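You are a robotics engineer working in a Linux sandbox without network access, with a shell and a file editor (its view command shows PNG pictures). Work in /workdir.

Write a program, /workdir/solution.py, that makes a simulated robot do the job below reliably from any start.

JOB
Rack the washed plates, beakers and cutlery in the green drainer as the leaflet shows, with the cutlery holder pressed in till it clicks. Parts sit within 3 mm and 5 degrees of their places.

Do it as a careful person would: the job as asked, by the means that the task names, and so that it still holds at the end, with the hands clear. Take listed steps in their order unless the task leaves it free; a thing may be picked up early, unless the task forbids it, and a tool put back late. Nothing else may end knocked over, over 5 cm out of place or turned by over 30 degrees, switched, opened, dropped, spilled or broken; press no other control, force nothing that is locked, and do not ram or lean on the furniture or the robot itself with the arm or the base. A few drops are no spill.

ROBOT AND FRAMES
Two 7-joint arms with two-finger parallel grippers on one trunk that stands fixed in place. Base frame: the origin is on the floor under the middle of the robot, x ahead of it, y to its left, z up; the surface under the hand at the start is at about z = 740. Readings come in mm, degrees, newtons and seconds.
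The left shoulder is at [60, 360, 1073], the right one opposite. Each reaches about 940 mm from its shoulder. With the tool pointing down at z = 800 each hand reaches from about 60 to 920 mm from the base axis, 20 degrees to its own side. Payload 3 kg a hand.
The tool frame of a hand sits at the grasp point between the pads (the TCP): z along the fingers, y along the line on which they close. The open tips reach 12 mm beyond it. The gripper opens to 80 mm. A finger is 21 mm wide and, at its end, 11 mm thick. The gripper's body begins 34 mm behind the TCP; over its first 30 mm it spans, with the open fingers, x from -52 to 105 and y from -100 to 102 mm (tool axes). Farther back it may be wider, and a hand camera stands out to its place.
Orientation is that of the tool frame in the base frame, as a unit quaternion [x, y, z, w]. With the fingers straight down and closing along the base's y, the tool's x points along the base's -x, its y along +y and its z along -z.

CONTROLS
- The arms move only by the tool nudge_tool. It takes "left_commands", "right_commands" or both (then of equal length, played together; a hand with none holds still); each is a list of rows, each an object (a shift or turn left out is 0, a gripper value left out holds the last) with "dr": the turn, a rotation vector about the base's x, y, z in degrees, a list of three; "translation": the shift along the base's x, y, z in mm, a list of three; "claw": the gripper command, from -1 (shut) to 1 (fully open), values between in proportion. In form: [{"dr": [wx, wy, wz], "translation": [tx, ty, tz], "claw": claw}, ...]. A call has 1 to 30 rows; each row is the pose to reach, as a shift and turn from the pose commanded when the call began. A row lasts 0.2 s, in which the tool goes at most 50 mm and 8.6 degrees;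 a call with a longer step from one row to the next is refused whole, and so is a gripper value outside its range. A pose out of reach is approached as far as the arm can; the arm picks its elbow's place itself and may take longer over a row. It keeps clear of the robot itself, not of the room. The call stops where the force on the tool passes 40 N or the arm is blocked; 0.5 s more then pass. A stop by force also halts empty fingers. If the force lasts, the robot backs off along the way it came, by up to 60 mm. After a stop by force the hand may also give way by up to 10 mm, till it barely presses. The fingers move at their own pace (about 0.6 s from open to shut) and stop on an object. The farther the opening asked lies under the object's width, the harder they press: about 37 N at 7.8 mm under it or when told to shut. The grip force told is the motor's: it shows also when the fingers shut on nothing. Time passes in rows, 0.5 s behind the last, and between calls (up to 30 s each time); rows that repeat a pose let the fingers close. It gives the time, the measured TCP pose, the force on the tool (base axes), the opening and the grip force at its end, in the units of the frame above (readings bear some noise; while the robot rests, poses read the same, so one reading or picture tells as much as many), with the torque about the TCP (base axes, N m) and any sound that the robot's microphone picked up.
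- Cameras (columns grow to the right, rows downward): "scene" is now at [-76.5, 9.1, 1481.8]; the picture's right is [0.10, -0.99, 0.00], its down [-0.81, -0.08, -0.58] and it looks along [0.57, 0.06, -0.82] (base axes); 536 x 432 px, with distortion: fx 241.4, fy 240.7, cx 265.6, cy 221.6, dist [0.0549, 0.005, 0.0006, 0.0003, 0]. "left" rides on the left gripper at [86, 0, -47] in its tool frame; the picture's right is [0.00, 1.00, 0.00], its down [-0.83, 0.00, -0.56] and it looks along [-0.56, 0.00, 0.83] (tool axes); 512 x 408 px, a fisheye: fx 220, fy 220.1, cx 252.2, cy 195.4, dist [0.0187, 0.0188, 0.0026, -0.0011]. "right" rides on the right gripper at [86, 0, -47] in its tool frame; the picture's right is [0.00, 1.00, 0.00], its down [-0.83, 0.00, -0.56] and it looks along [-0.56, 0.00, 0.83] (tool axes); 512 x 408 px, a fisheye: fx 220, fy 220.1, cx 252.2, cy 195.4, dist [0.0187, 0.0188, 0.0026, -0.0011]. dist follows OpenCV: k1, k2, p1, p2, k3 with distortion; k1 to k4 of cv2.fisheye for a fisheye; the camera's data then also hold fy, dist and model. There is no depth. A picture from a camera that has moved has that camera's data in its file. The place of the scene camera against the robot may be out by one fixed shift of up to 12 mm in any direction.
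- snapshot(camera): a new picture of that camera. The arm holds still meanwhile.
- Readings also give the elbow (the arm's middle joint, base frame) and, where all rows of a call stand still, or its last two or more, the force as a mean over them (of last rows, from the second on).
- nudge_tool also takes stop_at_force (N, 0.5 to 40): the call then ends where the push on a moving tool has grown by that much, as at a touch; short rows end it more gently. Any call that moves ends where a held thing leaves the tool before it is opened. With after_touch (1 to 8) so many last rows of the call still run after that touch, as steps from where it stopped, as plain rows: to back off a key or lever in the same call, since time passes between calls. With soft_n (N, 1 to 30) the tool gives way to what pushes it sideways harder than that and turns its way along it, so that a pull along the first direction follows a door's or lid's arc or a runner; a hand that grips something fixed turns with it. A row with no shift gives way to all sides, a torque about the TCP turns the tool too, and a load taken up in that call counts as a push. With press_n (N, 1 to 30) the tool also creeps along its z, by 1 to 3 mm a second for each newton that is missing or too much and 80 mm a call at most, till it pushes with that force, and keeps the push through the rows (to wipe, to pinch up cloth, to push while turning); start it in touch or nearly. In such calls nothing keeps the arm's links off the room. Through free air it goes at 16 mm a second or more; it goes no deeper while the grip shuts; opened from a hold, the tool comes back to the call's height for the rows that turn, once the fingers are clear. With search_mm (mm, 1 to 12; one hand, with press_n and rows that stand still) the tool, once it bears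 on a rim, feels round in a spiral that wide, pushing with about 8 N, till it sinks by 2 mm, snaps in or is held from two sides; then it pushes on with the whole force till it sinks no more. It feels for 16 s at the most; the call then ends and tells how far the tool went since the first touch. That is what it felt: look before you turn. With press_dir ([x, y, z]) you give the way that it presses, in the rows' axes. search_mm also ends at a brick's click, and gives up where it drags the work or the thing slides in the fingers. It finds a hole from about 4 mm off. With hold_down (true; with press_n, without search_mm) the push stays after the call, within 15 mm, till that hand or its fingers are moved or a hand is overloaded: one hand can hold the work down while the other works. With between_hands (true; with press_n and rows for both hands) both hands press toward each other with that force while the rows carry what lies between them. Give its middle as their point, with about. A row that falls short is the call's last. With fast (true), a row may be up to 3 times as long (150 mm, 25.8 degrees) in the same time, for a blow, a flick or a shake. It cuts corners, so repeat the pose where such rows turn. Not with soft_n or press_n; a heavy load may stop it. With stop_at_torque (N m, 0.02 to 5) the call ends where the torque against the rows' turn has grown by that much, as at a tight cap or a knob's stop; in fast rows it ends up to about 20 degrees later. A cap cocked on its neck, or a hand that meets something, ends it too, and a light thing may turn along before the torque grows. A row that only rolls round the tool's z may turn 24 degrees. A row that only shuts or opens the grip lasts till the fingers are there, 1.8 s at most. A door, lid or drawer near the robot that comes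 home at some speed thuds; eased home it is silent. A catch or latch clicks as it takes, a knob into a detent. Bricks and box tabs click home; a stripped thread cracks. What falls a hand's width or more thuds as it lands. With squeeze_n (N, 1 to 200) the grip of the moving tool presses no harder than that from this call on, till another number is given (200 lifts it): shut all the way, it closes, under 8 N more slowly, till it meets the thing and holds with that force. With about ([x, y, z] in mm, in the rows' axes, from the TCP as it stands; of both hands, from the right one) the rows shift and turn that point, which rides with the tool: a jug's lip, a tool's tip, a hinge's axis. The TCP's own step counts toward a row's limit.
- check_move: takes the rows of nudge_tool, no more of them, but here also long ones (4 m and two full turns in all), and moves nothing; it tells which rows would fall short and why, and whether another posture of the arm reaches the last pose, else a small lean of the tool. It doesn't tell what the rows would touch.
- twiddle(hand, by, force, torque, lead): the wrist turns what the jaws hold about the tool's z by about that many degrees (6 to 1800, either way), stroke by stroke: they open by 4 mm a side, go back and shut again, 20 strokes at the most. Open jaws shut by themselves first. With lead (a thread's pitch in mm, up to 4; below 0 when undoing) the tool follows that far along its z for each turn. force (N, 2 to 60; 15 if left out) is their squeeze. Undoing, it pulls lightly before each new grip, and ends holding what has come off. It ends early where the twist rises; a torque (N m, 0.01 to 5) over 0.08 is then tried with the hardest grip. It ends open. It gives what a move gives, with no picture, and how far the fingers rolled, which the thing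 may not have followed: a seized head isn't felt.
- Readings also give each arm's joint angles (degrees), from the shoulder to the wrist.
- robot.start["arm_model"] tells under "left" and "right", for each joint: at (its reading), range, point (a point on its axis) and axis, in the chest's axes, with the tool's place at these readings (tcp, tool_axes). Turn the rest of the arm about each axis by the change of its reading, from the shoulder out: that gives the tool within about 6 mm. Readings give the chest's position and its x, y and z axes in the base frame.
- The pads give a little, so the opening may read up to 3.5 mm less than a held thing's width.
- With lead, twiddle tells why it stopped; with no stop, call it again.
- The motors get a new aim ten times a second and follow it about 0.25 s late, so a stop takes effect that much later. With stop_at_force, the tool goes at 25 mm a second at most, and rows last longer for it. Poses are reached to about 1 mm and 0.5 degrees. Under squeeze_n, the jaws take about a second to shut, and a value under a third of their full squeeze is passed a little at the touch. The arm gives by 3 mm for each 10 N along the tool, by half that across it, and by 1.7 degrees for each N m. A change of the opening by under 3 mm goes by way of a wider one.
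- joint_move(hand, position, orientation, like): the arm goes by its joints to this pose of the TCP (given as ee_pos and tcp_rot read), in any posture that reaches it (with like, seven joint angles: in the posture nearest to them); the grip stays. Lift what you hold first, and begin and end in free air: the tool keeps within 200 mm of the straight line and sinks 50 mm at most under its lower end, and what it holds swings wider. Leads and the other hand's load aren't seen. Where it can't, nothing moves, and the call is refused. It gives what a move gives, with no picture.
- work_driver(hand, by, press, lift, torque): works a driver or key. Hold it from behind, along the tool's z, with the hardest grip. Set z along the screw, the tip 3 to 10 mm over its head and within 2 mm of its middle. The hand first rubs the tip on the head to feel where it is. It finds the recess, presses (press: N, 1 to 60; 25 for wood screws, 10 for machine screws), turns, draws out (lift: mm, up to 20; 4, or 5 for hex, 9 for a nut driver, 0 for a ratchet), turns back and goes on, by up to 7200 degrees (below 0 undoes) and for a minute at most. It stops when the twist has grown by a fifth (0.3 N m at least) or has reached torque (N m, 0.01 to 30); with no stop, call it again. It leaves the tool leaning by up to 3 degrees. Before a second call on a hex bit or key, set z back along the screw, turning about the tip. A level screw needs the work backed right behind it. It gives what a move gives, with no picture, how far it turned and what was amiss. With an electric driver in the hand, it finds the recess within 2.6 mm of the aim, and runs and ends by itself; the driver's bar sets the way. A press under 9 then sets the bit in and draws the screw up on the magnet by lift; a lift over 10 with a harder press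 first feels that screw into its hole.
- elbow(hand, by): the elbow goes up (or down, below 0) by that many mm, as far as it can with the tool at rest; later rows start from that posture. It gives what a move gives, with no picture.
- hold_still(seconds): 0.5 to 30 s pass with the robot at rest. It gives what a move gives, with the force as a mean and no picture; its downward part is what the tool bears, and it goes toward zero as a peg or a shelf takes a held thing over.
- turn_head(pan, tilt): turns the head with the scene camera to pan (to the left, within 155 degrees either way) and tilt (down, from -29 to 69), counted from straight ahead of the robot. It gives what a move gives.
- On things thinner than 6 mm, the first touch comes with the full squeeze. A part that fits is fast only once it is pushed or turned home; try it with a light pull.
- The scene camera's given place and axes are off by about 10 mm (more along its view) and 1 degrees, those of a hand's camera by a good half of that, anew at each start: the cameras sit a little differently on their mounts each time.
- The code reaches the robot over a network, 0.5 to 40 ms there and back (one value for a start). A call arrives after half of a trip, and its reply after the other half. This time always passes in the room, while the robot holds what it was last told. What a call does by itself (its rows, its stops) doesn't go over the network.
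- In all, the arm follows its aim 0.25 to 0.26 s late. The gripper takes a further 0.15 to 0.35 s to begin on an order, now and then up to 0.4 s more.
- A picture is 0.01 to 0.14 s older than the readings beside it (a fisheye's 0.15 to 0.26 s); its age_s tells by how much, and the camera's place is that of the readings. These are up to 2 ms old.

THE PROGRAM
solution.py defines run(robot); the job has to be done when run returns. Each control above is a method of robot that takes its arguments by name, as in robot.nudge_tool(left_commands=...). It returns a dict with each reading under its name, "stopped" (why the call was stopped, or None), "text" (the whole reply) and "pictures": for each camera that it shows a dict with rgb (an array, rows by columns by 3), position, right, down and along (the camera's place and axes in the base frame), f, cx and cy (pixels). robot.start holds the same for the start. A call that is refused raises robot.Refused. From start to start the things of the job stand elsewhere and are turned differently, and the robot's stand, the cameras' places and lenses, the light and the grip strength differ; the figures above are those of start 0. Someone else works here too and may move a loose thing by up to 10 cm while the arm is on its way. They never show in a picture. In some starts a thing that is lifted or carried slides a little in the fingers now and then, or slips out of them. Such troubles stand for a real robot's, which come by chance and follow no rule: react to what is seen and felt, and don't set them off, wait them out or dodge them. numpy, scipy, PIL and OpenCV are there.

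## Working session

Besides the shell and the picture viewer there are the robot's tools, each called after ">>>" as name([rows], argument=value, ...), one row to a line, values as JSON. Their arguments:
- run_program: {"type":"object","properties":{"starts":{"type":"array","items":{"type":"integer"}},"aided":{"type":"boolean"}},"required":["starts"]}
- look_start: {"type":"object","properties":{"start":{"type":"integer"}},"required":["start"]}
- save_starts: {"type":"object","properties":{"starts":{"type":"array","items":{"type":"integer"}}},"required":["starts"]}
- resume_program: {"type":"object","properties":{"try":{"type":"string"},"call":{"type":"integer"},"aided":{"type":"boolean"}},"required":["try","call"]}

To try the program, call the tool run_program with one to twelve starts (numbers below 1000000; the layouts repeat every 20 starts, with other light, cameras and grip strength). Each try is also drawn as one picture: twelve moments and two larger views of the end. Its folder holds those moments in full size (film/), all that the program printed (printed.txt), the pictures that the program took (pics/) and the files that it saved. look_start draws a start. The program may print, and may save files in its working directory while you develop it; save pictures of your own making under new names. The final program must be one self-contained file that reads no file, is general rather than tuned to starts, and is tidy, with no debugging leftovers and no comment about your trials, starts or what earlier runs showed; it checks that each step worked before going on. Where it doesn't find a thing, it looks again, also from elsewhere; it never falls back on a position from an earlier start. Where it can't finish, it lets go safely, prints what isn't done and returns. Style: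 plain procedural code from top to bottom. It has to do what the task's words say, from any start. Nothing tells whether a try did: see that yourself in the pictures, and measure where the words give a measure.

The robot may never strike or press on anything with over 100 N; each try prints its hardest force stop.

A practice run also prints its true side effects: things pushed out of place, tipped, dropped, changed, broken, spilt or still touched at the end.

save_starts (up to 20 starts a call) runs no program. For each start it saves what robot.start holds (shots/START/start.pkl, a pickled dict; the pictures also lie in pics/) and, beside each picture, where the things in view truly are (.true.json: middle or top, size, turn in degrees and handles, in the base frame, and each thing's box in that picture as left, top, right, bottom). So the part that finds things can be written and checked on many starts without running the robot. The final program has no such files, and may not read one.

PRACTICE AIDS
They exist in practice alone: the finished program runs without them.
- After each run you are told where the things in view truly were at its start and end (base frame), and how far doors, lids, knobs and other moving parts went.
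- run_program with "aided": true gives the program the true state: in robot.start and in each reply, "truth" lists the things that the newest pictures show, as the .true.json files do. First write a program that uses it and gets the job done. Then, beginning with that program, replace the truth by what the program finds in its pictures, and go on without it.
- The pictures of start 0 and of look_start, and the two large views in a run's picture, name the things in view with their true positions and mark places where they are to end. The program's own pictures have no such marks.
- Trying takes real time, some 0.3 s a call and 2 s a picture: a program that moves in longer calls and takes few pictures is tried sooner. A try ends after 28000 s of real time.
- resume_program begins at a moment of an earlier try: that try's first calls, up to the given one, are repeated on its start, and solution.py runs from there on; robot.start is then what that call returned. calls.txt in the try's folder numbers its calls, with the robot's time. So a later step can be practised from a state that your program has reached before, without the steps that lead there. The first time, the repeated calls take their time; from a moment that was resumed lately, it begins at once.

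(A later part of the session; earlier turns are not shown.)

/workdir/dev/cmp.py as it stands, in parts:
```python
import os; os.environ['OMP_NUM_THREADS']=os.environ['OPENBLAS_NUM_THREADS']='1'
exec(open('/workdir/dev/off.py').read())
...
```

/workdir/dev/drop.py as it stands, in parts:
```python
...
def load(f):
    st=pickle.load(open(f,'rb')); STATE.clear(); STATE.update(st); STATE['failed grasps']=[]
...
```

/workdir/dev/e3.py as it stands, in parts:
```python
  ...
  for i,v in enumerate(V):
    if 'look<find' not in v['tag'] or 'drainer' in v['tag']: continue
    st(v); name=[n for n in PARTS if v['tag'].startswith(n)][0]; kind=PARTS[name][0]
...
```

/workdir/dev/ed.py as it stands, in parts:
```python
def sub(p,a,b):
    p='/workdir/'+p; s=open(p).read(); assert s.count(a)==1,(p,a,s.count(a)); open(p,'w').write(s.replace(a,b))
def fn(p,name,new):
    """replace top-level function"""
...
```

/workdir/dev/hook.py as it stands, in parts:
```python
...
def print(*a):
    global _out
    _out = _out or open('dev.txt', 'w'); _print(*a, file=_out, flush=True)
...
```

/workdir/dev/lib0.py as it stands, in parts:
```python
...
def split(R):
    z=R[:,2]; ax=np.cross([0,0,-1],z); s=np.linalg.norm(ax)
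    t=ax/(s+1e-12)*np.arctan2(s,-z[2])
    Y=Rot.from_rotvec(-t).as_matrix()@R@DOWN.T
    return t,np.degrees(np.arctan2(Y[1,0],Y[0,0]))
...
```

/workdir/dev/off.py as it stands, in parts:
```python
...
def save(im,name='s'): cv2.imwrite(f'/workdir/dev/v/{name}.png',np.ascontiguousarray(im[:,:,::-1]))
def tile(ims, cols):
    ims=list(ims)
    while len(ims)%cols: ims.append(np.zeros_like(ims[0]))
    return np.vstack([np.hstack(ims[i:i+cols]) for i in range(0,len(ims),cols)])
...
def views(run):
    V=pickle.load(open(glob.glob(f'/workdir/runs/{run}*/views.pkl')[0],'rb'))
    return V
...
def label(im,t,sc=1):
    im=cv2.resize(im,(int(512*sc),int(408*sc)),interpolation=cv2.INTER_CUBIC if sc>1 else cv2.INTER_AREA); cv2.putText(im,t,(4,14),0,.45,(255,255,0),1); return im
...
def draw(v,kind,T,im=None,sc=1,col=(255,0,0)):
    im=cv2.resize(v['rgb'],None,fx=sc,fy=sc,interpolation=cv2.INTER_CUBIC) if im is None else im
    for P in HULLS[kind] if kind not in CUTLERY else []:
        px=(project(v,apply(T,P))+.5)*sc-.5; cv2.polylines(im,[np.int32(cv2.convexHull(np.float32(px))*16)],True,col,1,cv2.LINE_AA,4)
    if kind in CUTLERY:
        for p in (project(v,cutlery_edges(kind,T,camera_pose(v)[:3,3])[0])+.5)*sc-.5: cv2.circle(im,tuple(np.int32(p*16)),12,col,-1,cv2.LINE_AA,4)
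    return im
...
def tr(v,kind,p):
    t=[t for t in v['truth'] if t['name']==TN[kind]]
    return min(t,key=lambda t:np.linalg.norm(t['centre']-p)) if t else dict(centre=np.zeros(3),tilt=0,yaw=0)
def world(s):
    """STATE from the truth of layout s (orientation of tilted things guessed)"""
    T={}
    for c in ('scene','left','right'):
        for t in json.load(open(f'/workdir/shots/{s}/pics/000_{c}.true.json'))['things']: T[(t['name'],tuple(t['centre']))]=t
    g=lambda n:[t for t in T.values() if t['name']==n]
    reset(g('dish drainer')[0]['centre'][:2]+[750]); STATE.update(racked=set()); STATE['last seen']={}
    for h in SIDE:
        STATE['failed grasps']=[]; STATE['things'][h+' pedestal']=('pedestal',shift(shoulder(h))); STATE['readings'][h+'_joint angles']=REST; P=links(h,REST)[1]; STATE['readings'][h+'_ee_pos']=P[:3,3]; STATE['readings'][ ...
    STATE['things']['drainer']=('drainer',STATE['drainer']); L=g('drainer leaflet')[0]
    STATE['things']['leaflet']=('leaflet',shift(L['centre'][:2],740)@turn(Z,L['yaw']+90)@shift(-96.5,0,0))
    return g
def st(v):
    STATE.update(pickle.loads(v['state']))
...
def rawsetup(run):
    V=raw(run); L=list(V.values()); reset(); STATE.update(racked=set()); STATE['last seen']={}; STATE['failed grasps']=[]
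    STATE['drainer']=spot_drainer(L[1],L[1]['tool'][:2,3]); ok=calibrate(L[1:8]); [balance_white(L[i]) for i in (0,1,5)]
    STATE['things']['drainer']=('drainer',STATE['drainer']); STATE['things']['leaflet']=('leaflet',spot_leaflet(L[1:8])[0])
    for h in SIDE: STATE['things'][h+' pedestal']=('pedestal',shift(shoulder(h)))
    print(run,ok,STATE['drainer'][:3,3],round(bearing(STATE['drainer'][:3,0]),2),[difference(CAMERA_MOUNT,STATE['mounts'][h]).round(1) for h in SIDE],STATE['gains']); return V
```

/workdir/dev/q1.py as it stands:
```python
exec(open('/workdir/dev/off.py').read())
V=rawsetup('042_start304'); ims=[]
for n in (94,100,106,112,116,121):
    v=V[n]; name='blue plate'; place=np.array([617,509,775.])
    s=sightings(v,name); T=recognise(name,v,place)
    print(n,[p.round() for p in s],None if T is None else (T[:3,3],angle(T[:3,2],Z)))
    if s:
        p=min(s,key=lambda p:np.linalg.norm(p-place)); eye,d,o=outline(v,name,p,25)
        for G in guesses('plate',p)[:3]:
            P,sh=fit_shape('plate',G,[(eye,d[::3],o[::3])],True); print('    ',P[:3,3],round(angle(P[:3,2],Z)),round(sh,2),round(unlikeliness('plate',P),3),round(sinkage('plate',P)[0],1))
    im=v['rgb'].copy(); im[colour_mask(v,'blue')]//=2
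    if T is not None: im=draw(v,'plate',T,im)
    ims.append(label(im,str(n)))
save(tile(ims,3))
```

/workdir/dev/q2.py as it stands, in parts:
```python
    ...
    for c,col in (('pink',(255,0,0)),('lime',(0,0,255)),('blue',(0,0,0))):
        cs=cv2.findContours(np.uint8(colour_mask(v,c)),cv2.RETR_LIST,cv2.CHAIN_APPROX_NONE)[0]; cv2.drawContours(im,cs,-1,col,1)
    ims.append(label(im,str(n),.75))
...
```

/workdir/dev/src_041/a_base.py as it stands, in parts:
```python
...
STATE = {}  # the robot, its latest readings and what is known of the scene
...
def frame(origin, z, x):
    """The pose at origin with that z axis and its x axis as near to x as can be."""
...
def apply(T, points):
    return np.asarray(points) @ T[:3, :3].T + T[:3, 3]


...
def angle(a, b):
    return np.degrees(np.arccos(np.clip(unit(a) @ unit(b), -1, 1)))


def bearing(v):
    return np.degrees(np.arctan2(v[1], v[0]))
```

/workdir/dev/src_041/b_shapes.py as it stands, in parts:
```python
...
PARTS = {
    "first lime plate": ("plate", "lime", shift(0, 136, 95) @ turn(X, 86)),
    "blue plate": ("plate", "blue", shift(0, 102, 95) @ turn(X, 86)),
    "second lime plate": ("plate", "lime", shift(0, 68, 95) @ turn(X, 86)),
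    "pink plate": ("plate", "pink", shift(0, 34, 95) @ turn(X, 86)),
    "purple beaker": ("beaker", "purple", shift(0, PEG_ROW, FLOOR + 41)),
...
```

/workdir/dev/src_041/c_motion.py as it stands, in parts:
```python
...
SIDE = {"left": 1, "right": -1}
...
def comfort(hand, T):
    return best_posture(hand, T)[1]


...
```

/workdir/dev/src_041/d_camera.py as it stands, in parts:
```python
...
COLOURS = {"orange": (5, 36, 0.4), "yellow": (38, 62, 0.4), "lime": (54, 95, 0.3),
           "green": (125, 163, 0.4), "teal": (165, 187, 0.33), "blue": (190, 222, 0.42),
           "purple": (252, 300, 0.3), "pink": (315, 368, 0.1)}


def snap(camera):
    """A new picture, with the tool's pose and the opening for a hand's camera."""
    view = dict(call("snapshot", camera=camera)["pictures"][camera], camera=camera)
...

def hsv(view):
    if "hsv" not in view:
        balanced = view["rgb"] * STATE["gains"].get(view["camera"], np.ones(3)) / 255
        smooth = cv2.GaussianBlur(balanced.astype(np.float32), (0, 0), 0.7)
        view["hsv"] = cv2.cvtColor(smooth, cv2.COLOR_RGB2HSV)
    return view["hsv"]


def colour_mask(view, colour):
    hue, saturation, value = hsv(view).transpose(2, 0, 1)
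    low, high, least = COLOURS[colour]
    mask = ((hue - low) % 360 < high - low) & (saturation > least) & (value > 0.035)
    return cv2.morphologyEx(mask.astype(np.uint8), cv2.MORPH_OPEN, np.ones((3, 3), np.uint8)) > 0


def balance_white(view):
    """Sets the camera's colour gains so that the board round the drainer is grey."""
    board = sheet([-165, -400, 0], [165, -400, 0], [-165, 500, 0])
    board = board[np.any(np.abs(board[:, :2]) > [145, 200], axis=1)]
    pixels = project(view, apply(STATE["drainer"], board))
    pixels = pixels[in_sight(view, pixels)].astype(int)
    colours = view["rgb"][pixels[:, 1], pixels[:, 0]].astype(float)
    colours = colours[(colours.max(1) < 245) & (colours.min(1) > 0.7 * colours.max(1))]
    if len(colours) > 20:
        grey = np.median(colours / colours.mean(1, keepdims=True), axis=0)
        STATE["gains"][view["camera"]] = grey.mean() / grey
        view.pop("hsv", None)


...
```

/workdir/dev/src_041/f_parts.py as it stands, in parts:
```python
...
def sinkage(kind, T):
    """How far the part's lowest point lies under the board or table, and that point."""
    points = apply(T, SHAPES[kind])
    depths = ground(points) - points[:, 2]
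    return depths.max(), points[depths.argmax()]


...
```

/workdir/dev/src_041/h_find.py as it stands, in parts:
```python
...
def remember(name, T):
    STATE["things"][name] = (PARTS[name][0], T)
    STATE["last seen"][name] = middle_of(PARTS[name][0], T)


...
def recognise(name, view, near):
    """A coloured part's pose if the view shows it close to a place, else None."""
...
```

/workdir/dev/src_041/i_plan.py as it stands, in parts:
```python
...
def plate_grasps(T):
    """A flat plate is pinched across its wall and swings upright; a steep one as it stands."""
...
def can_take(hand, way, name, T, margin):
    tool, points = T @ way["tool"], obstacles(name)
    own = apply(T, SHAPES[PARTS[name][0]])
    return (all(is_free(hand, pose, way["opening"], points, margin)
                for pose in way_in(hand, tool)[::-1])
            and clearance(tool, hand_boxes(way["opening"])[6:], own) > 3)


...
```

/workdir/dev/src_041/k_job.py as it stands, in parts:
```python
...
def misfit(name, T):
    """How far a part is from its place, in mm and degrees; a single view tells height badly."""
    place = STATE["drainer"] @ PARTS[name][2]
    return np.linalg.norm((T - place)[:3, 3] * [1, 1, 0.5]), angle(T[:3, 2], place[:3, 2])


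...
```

View /workdir/dev/v/s.png

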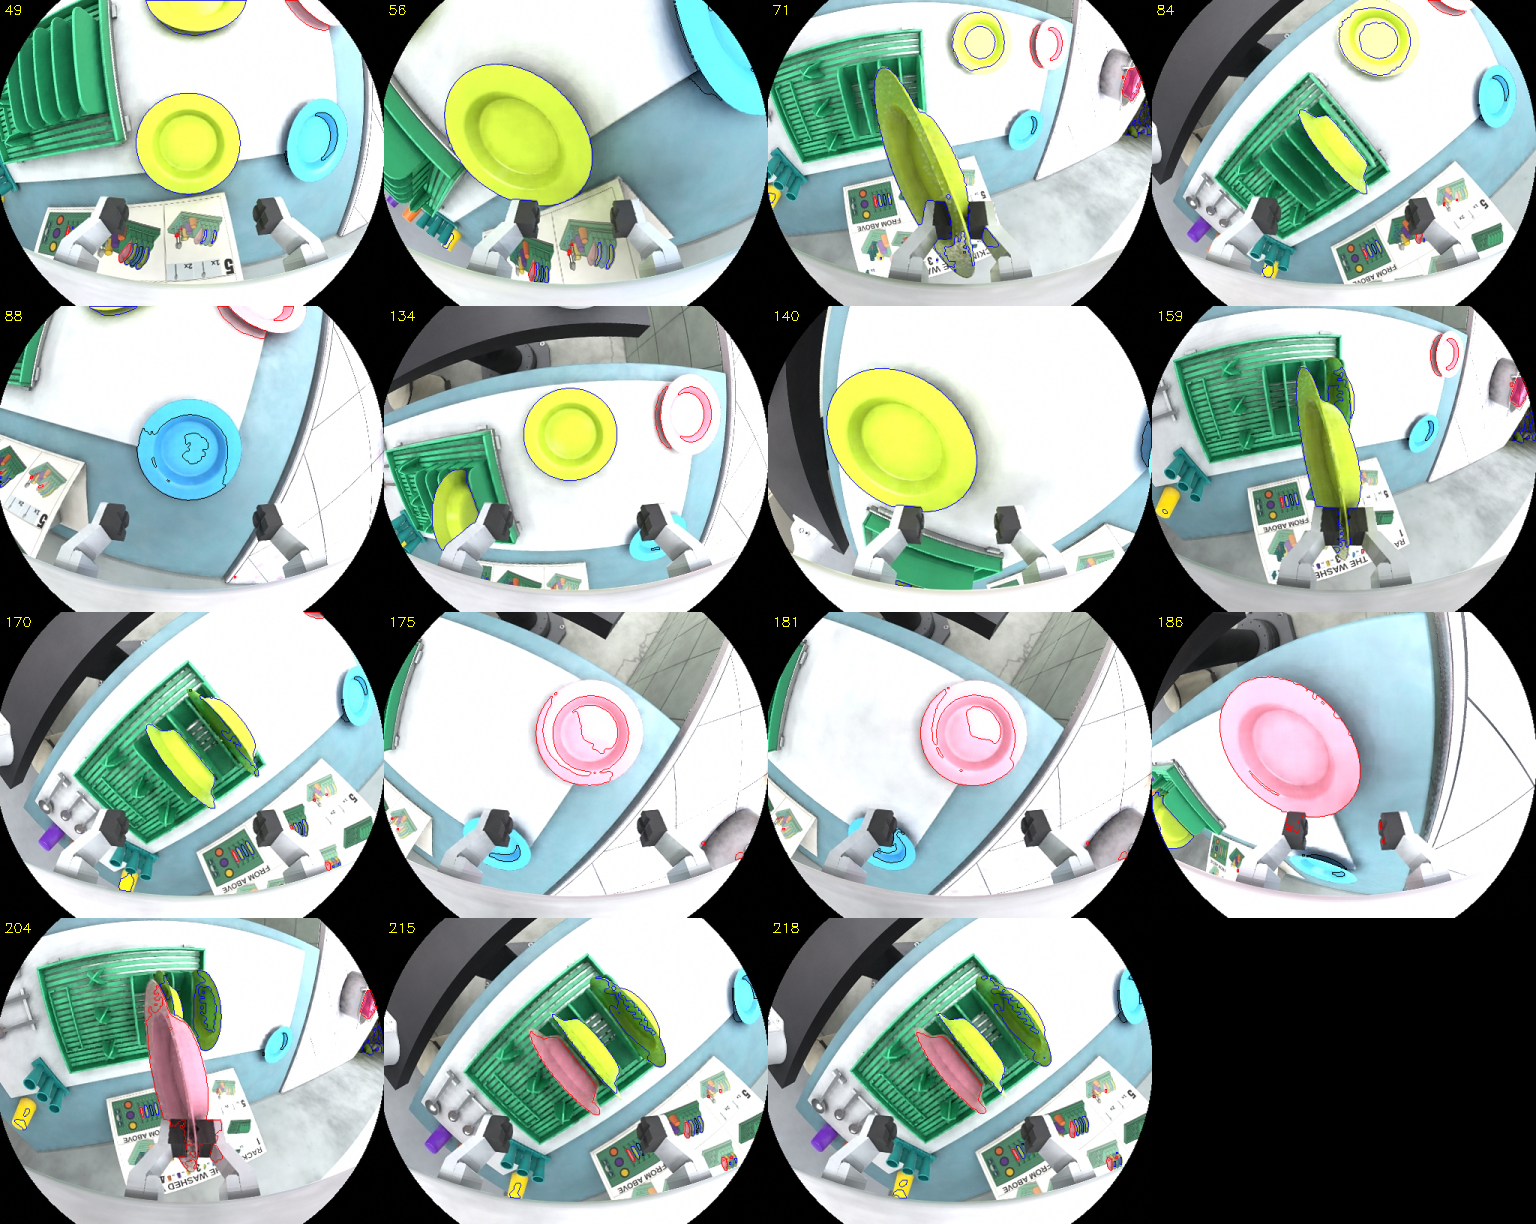

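```bash
cd /workdir; python - <<'E'
import cv2,numpy as np
def t(run,names,cols,out):
    ims=[]
    for n in names:
        im=cv2.imread(f'runs/{run}/pics/{n:03d}_left.png'); im=cv2.resize(im,(384,306)); cv2.putText(im,str(n),(4,16),0,.55,(0,255,255),1); ims.append(im)
    while len(ims)%cols: ims.append(ims[0]*0)
    cv2.imwrite(out,np.vstack([np.hstack(ims[i:i+cols]) for i in range(0,len(ims),cols)]))
t('042_start303',[74,81,85,88,95,98,150,157,165,180,404,408,413,430,445,449],4,'dev/v/s.png')
E
sed -n 70,100p runs/042_start303/calls.txt | tr '\n' ';'; cut -c1-100 runs/042_start303/printed.txt | uniq -c | tail -32
```

```text
70 97.7 s snapshot;71 99.5 s joint_move;72 100.5 s nudge_tool;73 100.5 s snapshot;74 106.0 s nudge_tool;75 108.1 s nudge_tool;76 110.3 s joint_move;77 112.0 s nudge_tool;78 112.1 s snapshot;79 114.0 s joint_move;80 115.0 s nudge_tool;81 115.0 s snapshot;82 121.0 s nudge_tool;83 123.2 s nudge_tool;84 125.5 s joint_move;85 126.4 s nudge_tool;86 126.4 s snapshot;87 128.3 s nudge_tool;88 130.8 s joint_move;89 133.9 s nudge_tool;90 134.0 s check_move;91 134.0 s snapshot;92 136.0 s nudge_tool;93 136.9 s nudge_tool;94 137.8 s nudge_tool;95 138.8 s nudge_tool;96 139.7 s nudge_tool;97 141.7 s nudge_tool;98 143.7 s nudge_tool;99 144.6 s nudge_tool;100 146.2 s nudge_tool;      1 first lime plate: it slipped out of the fingers
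      4 first lime plate: there is no way to take it
      1 blue plate: it slipped out of the fingers
      1 blue plate: stopped in row 7 (left hand): the force on the tool passed its limit at 57 N (the readin
      1 blue plate: stopped in row 6 (left hand): the force on the tool passed its limit at 40 N (the readin
      1 blue plate: stopped in row 7 (left hand): the force on the tool passed its limit at 55 N (the readin
      1 blue plate: stopped in row 7 (left hand): the force on the tool passed its limit at 60 N (the readin
      1 blue plate: stopped in row 7 (left hand): the force on the tool passed its limit at 65 N (the readin
      1 blue plate: stopped in row 7 (left hand): the force on the tool passed its limit at 44 N (the readin
      1 blue plate: stopped in row 7 (left hand): the force on the tool passed its limit at 46 N (the readin
      1 blue plate: stopped in row 7 (left hand): the force on the tool passed its limit at 56 N (the readin
      1 blue plate: stopped in row 7 (left hand): the force on the tool passed its limit at 51 N (the readin
      1 blue plate: the hand met something
      1 blue plate: stopped in row 7 (left hand): the force on the tool passed its limit at 65 N (the readin
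      1 blue plate: stopped in row 6 (left hand): the force on the tool passed its limit at 40 N (the readin
      1 blue plate: stopped in row 7 (left hand): the force on the tool passed its limit at 56 N (the readin
      1 blue plate: it slipped out of the fingers
      1 blue plate: stopped in row 10 (left hand): the force on the tool passed its limit at 55 N (the readi
      3 second lime plate: there is no way to put it down
      1 second lime plate: there is no way to take it
      1 purple beaker: it slipped out of the fingers
      1 far spoon: it has slid in the fingers
      1 Not done: first lime plate
```

View /workdir/dev/v/s.png

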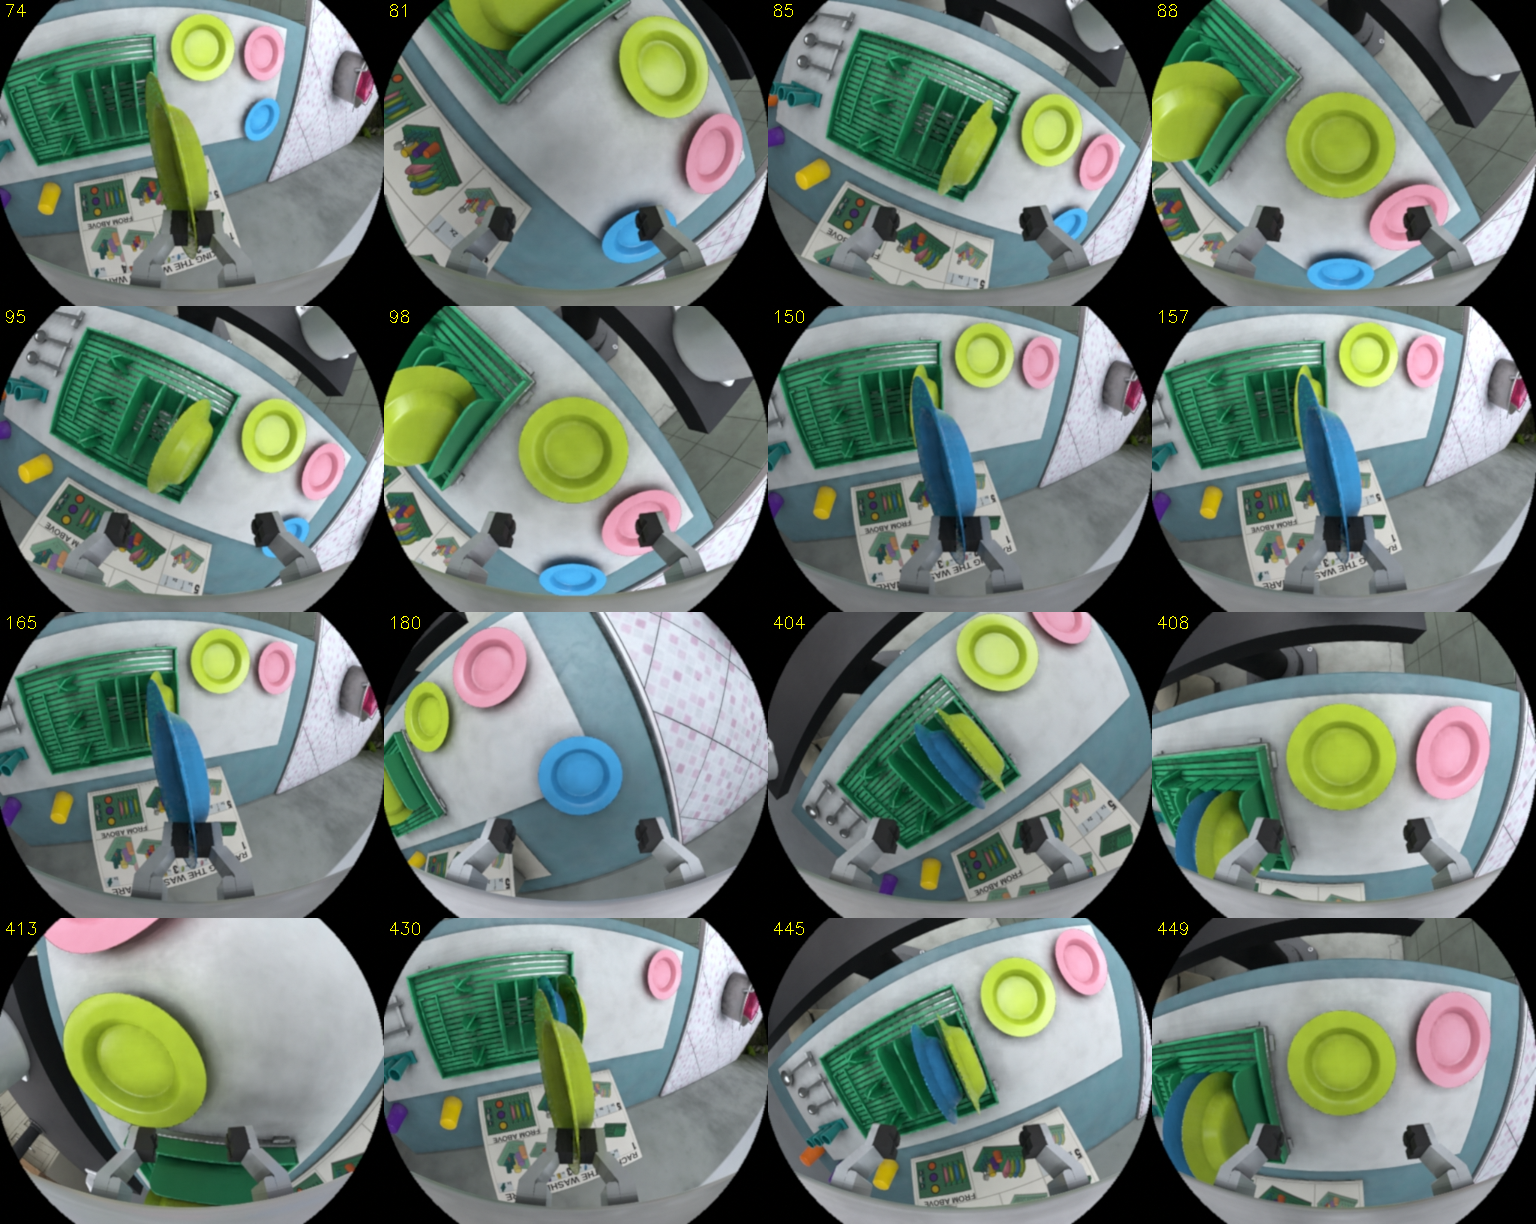

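```bash
cd /workdir; cat > dev/q3.py <<'E'
exec(open('/workdir/dev/off.py').read())
np.set_printoptions(precision=2,suppress=True,linewidth=200)
V=rawsetup('042_start303'); ims=[]; name='first lime plate'; D=STATE['drainer']; place=(D@PARTS[name][2])[:3,3]
for n in (81,85,88,95,98,104):
    v=V[n]; T=recognise(name,v,place); im=v['rgb'].copy()
    if T is not None:
        print(n,apply(inv(D),T[:3,3]),round(angle(T[:3,2],Z)),round(bearing(T[:3,2])),misfit(name,T),sinkage('plate',T)[0]); im=draw(v,'plate',T,im)
        if n in(85,95):
            T=frame(T[:3,3],T[:3,2],Z); remember(name,T)
            for way in plate_grasps(T):
                W=T@way['tool']
                if W[2,2]<-.5: print('    ',W[2,:3],[(round(comfort(h,W)),can_take(h,way,name,T,2.5)) for h in SIDE])
            del STATE['things'][name]
    ims.append(label(im,str(n)))
save(tile(ims,3))
E
python dev/q3.py
```

```text
042_start303 True [455.3   73.66 748.78] 0.44 [array([ 3. , -4.1,  2.7, -0.2,  0.2, -0.4]), array([ 0.8, -0.7, -2.8,  0.1, -0.2, -0.6])] {'scene': array([0.97, 1.01, 1.03]), 'right': array([0.99, 1.  , 1.01]), 'left': array([1.03, 0.99, 0.98])}
81 [ 4.36 97.06 94.68] 88 95 (np.float64(39.17989365423479), np.float64(172.58768245379557)) -0.009963422577584424
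85 [  0.9  123.19  94.83] 110 -90 (np.float64(12.842183261997063), np.float64(23.650217633557023)) -0.03621803375824584
     [ 0.67  0.55 -0.5 ] [(108, False), (72, False)]
     [-0.67 -0.55 -0.5 ] [(108, False), (72, False)]
     [ 0.47  0.61 -0.64] [(143, np.True_), (121, np.True_)]
     [-0.47 -0.61 -0.64] [(143, np.True_), (78, np.True_)]
     [ 0.24  0.64 -0.73] [(145, np.True_), (146, np.True_)]
     [-0.24 -0.64 -0.73] [(145, np.True_), (60, np.True_)]
     [ 0.    0.65 -0.76] [(147, np.True_), (72, np.True_)]
     [-0.   -0.65 -0.76] [(147, np.True_), (24, np.True_)]
     [-0.24  0.64 -0.73] [(114, np.True_), (28, np.True_)]
     [ 0.24 -0.64 -0.73] [(147, np.True_), (28, np.True_)]
     [-0.47  0.61 -0.64] [(51, np.True_), (28, np.True_)]
     [ 0.47 -0.61 -0.64] [(140, np.True_), (28, np.True_)]
     [-0.67  0.55 -0.5 ] [(6, False), (37, False)]
     [ 0.67 -0.55 -0.5 ] [(114, False), (37, False)]
88 [-87.8  271.01  11.96] 1 99 (np.float64(166.31379919090494), np.float64(86.95004492597097)) 1.7466589860155182
95 [  1.48 122.47  94.91] 110 -90 (np.float64(13.61221297298316), np.float64(23.766451724406082)) -0.09873992749999161
     [ 0.67  0.55 -0.5 ] [(107, False), (70, False)]
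     [-0.67 -0.55 -0.5 ] [(107, False), (70, False)]
     [ 0.47  0.61 -0.64] [(143, np.True_), (121, np.True_)]
     [-0.47 -0.61 -0.64] [(143, np.True_), (78, np.True_)]
     [ 0.24  0.64 -0.73] [(145, np.True_), (148, np.True_)]
     [-0.24 -0.64 -0.73] [(145, np.True_), (51, np.True_)]
     [ 0.    0.65 -0.76] [(147, np.True_), (72, np.True_)]
     [-0.   -0.65 -0.76] [(147, np.True_), (24, np.True_)]
     [-0.24  0.64 -0.73] [(114, np.True_), (28, np.True_)]
     [ 0.24 -0.64 -0.73] [(148, np.True_), (28, np.True_)]
     [-0.47  0.61 -0.64] [(60, np.True_), (27, np.True_)]
     [ 0.47 -0.61 -0.64] [(139, np.True_), (27, np.True_)]
     [-0.67  0.55 -0.5 ] [(6, False), (36, False)]
     [ 0.67 -0.55 -0.5 ] [(116, False), (36, False)]
98 [-87.4  270.81  11.68] 1 -15 (np.float64(165.97807444379742), np.float64(85.72483474697671)) 2.0680351016947043
```

View /workdir/dev/v/s.png

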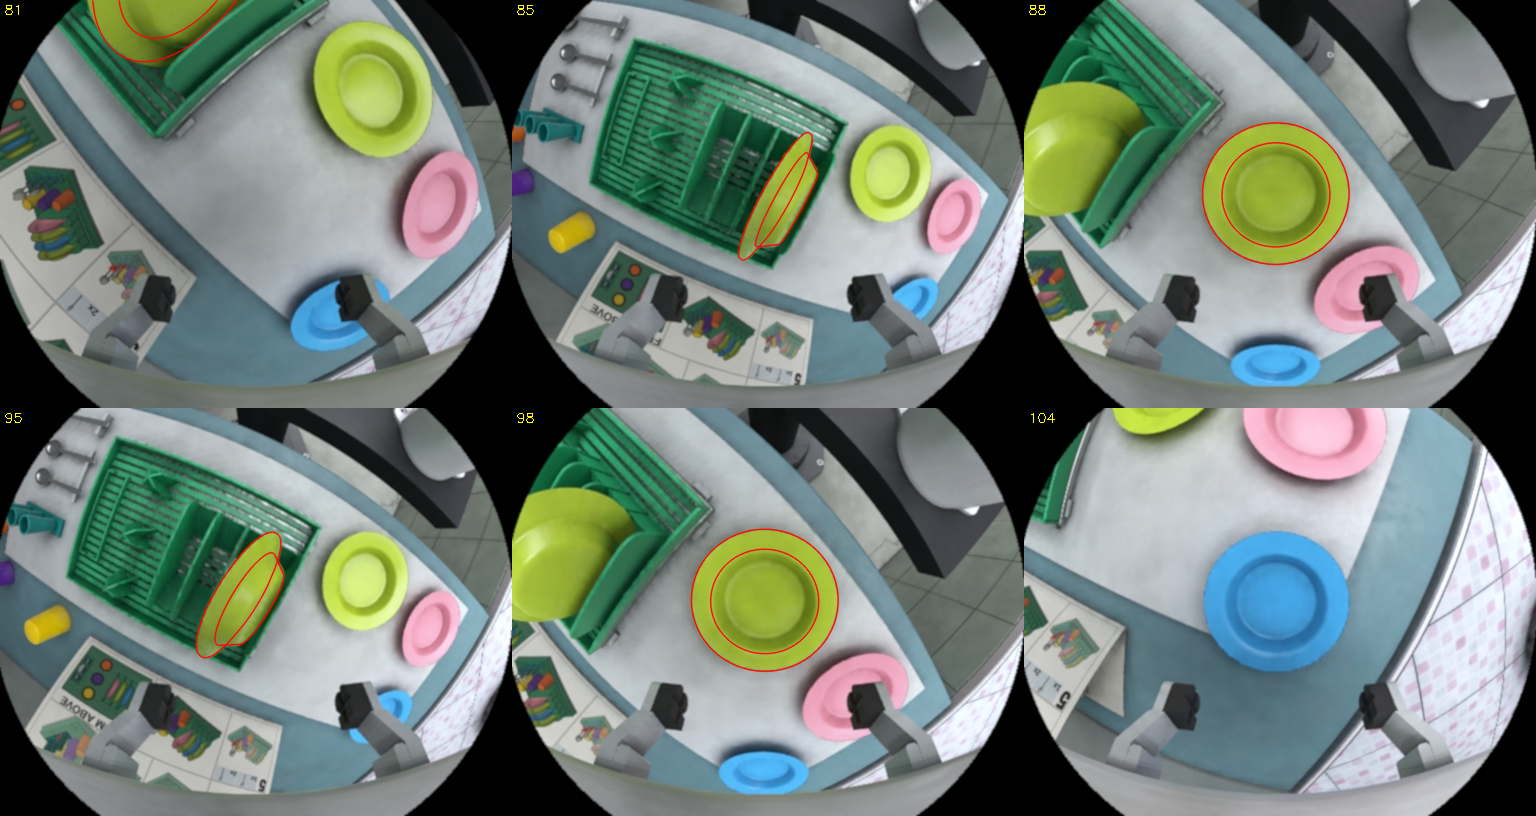

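```bash
cd /workdir; cat > dev/q4.py <<'E'
import glob,cv2,numpy as np,pickle
out={}
for d in sorted(glob.glob('/workdir/runs/*')):
    s=int(d.split('start')[1]); 
    for c in ('left','right','scene'):
        fs=sorted(glob.glob(f'{d}/pics/*_{c}.png'))[1:]
        if len(fs)<(6 if c!='scene' else 1): continue
        fs=fs[::max(len(fs)//8,1)]
        fr=[(cv2.imread(f).max(2)>250).mean() for f in fs]; me=[cv2.imread(f).mean() for f in fs[:3]]
        out[s,c]=(np.mean(fr),np.mean(me),d.split('/')[-1])
for c in ('left','right','scene'):
    L=sorted([(v[0],v[1],v[2]) for k,v in out.items() if k[1]==c],reverse=True)
    print(c,len(L),[f'{r}:{f:.2f}' for f,m,r in L[:12]],'median',np.median([l[0] for l in L]).round(3))
    L.sort(key=lambda l:l[1]); print('   dark',[f'{r}:{m:.0f}' for f,m,r in L[:5]])
E
time python dev/q4.py
```

```text
left 45 ['042_start304:0.37', '037_start220:0.15', '042_start314:0.09', '039_start239:0.02', '042_start317:0.02', '042_start319:0.01', '042_start315:0.01', '042_start306:0.01', '042_start302:0.01', '039_start259:0.01', '038_start247:0.01', '039_start230:0.01'] median 0.004
   dark ['042_start309:81', '039_start210:89', '037_start232:90', '038_start240:90', '037_start228:92']
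right 50 ['038_start246:0.04', '036_start202:0.01', '037_start220:0.01', '042_start306:0.01', '037_start222:0.01', '042_start315:0.01', '039_start219:0.00', '039_start259:0.00', '041_start297:0.00', '039_start170:0.00', '042_start301:0.00', '037_start223:0.00'] median 0.001
   dark ['039_start210:67', '037_start229:78', '038_start240:79', '036_start208:79', '036_start200:80']
scene 50 ['041_start297:0.23', '042_start306:0.09', '040_start199:0.08', '038_start246:0.04', '037_start220:0.04', '042_start302:0.03', '036_start208:0.03', '038_start258:0.02', '039_start253:0.02', '039_start190:0.02', '036_start204:0.02', '039_start255:0.01'] median 0.005
   dark ['039_start219:99', '038_start251:104', '041_start277:105', '037_start224:107', '042_start309:108']
real	0m24.766s
user	0m21.039s
sys	0m1.233s
```

```bash
cd /workdir; python - <<'E'
exec(open('dev/ed.py').read())
sub('src/d_camera.py','''           "purple": (252, 300, 0.3), "pink": (315, 368, 0.1)}
''','''           "purple": (252, 300, 0.3), "pink": (315, 368, 0.1)}
# Where a picture is overexposed, these colours pale and drift toward yellow, cyan or magenta.
IN_GLARE = {"orange": (30, 46, 0.4), "yellow": (50, 64, 0.15), "lime": (56, 75, 0.15),
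            "blue": (174, 190, 0.24), "purple": (270, 304, 0.15), "pink": (292, 335, 0.035)}
''')
fn('src/d_camera.py','hsv','''
def hsv(view):
    if "hsv" not in view:
        balanced = view["rgb"] * STATE["gains"].get(view["camera"], np.ones(3)) / 255
        balanced = np.clip(balanced, view["rgb"] > 251, 1)
        smooth = cv2.GaussianBlur(balanced.astype(np.float32), (0, 0), 0.7)
        view["hsv"] = cv2.cvtColor(smooth, cv2.COLOR_RGB2HSV)
    return view["hsv"]
''')
fn('src/d_camera.py','colour_mask','''
def colour_mask(view, colour):
    hue, saturation, value = hsv(view).transpose(2, 0, 1)
    mask = np.zeros(hue.shape, np.uint8)
    for ranges, darkest in ((COLOURS, 0.035), (IN_GLARE, 0.98)):
        if colour in ranges:
            low, high, least = ranges[colour]
            mask |= ((hue - low) % 360 < high - low) & (saturation > least) & (value > darkest)
    return cv2.morphologyEx(mask, cv2.MORPH_OPEN, np.ones((3, 3), np.uint8)) > 0
''')
E
python dev/q1.py | grep -v "^     "; cp dev/v/s.png dev/v/s1.png; python dev/q2.py >/dev/null
cat > dev/q5.py <<'E'
import os; os.environ['OMP_NUM_THREADS']=os.environ['OPENBLAS_NUM_THREADS']='1'
exec(open('/workdir/dev/off.py').read())
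from collections import defaultdict
src=open('/workdir/dev/src_041/d_camera.py').read(); new=(hsv,colour_mask)
exec(src[src.index('def hsv('):src.index('def balance_white')]); old=(hsv,colour_mask)
res=defaultdict(lambda:[0,0,0])
files=sorted(glob.glob('/workdir/runs/03[79]_*/views.pkl'))[int(sys.argv[1])::int(sys.argv[2])]
for f in files:
    done=set()
    for i,v in enumerate(pickle.load(open(f,'rb'))):
        name=' '.join(v['tag'].split(' ')[:-1])
        if not v['tag'].endswith('look<find') or name not in PARTS or not PARTS[name][1] or name in done or not v['truth']: continue
        kind,colour,_=PARTS[name]; st(v); place=STATE['last seen'].get(name)
        if place is None: continue
        done.add(name); t=tr(v,kind,place); level=np.percentile(v['rgb'].mean(2),85)
        for g in map(float,sys.argv[3].split(',')):
            k=g and max(g/level,1) or 1
            w=dict(v,rgb=np.clip(v['rgb']*k,0,255).astype(np.uint8)); ok=[]
            for hsv,colour_mask in (old,new):
                w.pop('hsv',None); T=recognise(name,w,place)
                ok.append(T is not None and np.linalg.norm((T[:3,3]-t['centre'])*[1,1,.5])<6 and (kind!='plate' or abs(angle(T[:3,2],Z)-t['tilt'])<20))
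            r=res[colour,g]; r[0]+=1; r[1]+=ok[0]; r[2]+=ok[1]
            if ok[0] and not ok[1]: print('worse',f.split('/')[3],i,name,g,flush=True)
for k in sorted(res): print(k,res[k])
E
(timeout 560 python dev/q5.py 0 4 0,270,340 > /tmp/d0.txt 2>&1 &) ; time timeout 560 python dev/q5.py 1 4 0,270,340 > /tmp/d1.txt 2>&1; sleep 15; cat /tmp/d0.txt /tmp/d1.txt
```

```text
042_start304 True [454.81  25.44 753.45] -0.14 [array([-1. , -1.1, -1.8, -0.1, -0.5, -0.4]), array([-2.9,  0.2, -2.1, -0.4, -0.2,  0.7])] {'scene': array([1.01, 1.  , 0.99]), 'right': array([1., 1., 1.]), 'left': array([1.02, 1.  , 0.98])}
94 [array([618., 509., 778.])] (array([616.25, 509.24, 765.55]), np.float64(0.8513365811356537))
100 [array([618., 509., 778.])] (array([616.19, 508.99, 765.5 ]), np.float64(0.4580122274722283))
106 [array([618., 509., 778.])] (array([616.48, 509.02, 765.74]), np.float64(0.8884412867215531))
112 [array([618., 509., 778.])] (array([616.44, 508.96, 765.49]), np.float64(0.5491167851019882))
116 [array([611., 505., 778.])] (array([616.44, 509.15, 765.79]), np.float64(1.0010756565671366))
121 [array([618., 509., 778.])] (array([616.35, 508.99, 765.05]), np.float64(1.0408085849511648))
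('blue', 0.0) [6, np.int64(6), np.int64(6)]
('blue', 270.0) [6, np.int64(6), np.int64(6)]
('blue', 340.0) [6, np.int64(0), np.int64(6)]
('lime', 0.0) [12, np.int64(12), np.int64(12)]
('lime', 270.0) [12, np.int64(12), np.int64(12)]
('lime', 340.0) [12, np.int64(12), np.int64(12)]
('orange', 0.0) [6, np.int64(5), np.int64(5)]
('orange', 270.0) [6, np.int64(5), np.int64(5)]
('orange', 340.0) [6, 5, np.int64(5)]
('pink', 0.0) [6, np.int64(6), np.int64(6)]
('pink', 270.0) [6, np.int64(5), np.int64(6)]
('pink', 340.0) [6, 0, np.int64(1)]
('purple', 0.0) [6, np.int64(5), np.int64(5)]
('purple', 270.0) [6, np.int64(5), np.int64(5)]
('purple', 340.0) [6, np.int64(5), np.int64(5)]
('teal', 0.0) [6, 6, 6]
('teal', 270.0) [6, 6, 6]
('teal', 340.0) [6, 6, 6]
('yellow', 0.0) [6, 6, 6]
('yellow', 270.0) [6, 5, 6]
('yellow', 340.0) [6, 5, 6]
('blue', 0.0) [6, np.int64(6), np.int64(6)]
('blue', 270.0) [6, np.int64(6), np.int64(6)]
('blue', 340.0) [6, np.int64(1), np.int64(6)]
('lime', 0.0) [12, np.int64(12), np.int64(12)]
('lime', 270.0) [12, np.int64(12), np.int64(12)]
('lime', 340.0) [12, np.int64(12), np.int64(12)]
('orange', 0.0) [6, 6, 6]
('orange', 270.0) [6, 6, 6]
('orange', 340.0) [6, 2, 6]
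('pink', 0.0) [6, np.int64(6), np.int64(6)]
('pink', 270.0) [6, np.int64(4), np.int64(6)]
('pink', 340.0) [6, np.int64(0), np.int64(0)]
('purple', 0.0) [6, 6, 6]
('purple', 270.0) [6, 6, 6]
('purple', 340.0) [6, 6, 6]
('teal', 0.0) [6, 6, 6]
('teal', 270.0) [6, 6, 6]
('teal', 340.0) [6, 6, 6]
('yellow', 0.0) [6, 6, 6]
('yellow', 270.0) [6, 6, 6]
('yellow', 340.0) [6, 6, 6]
real	1m45.268s
user	1m41.069s
sys	0m1.772s
```

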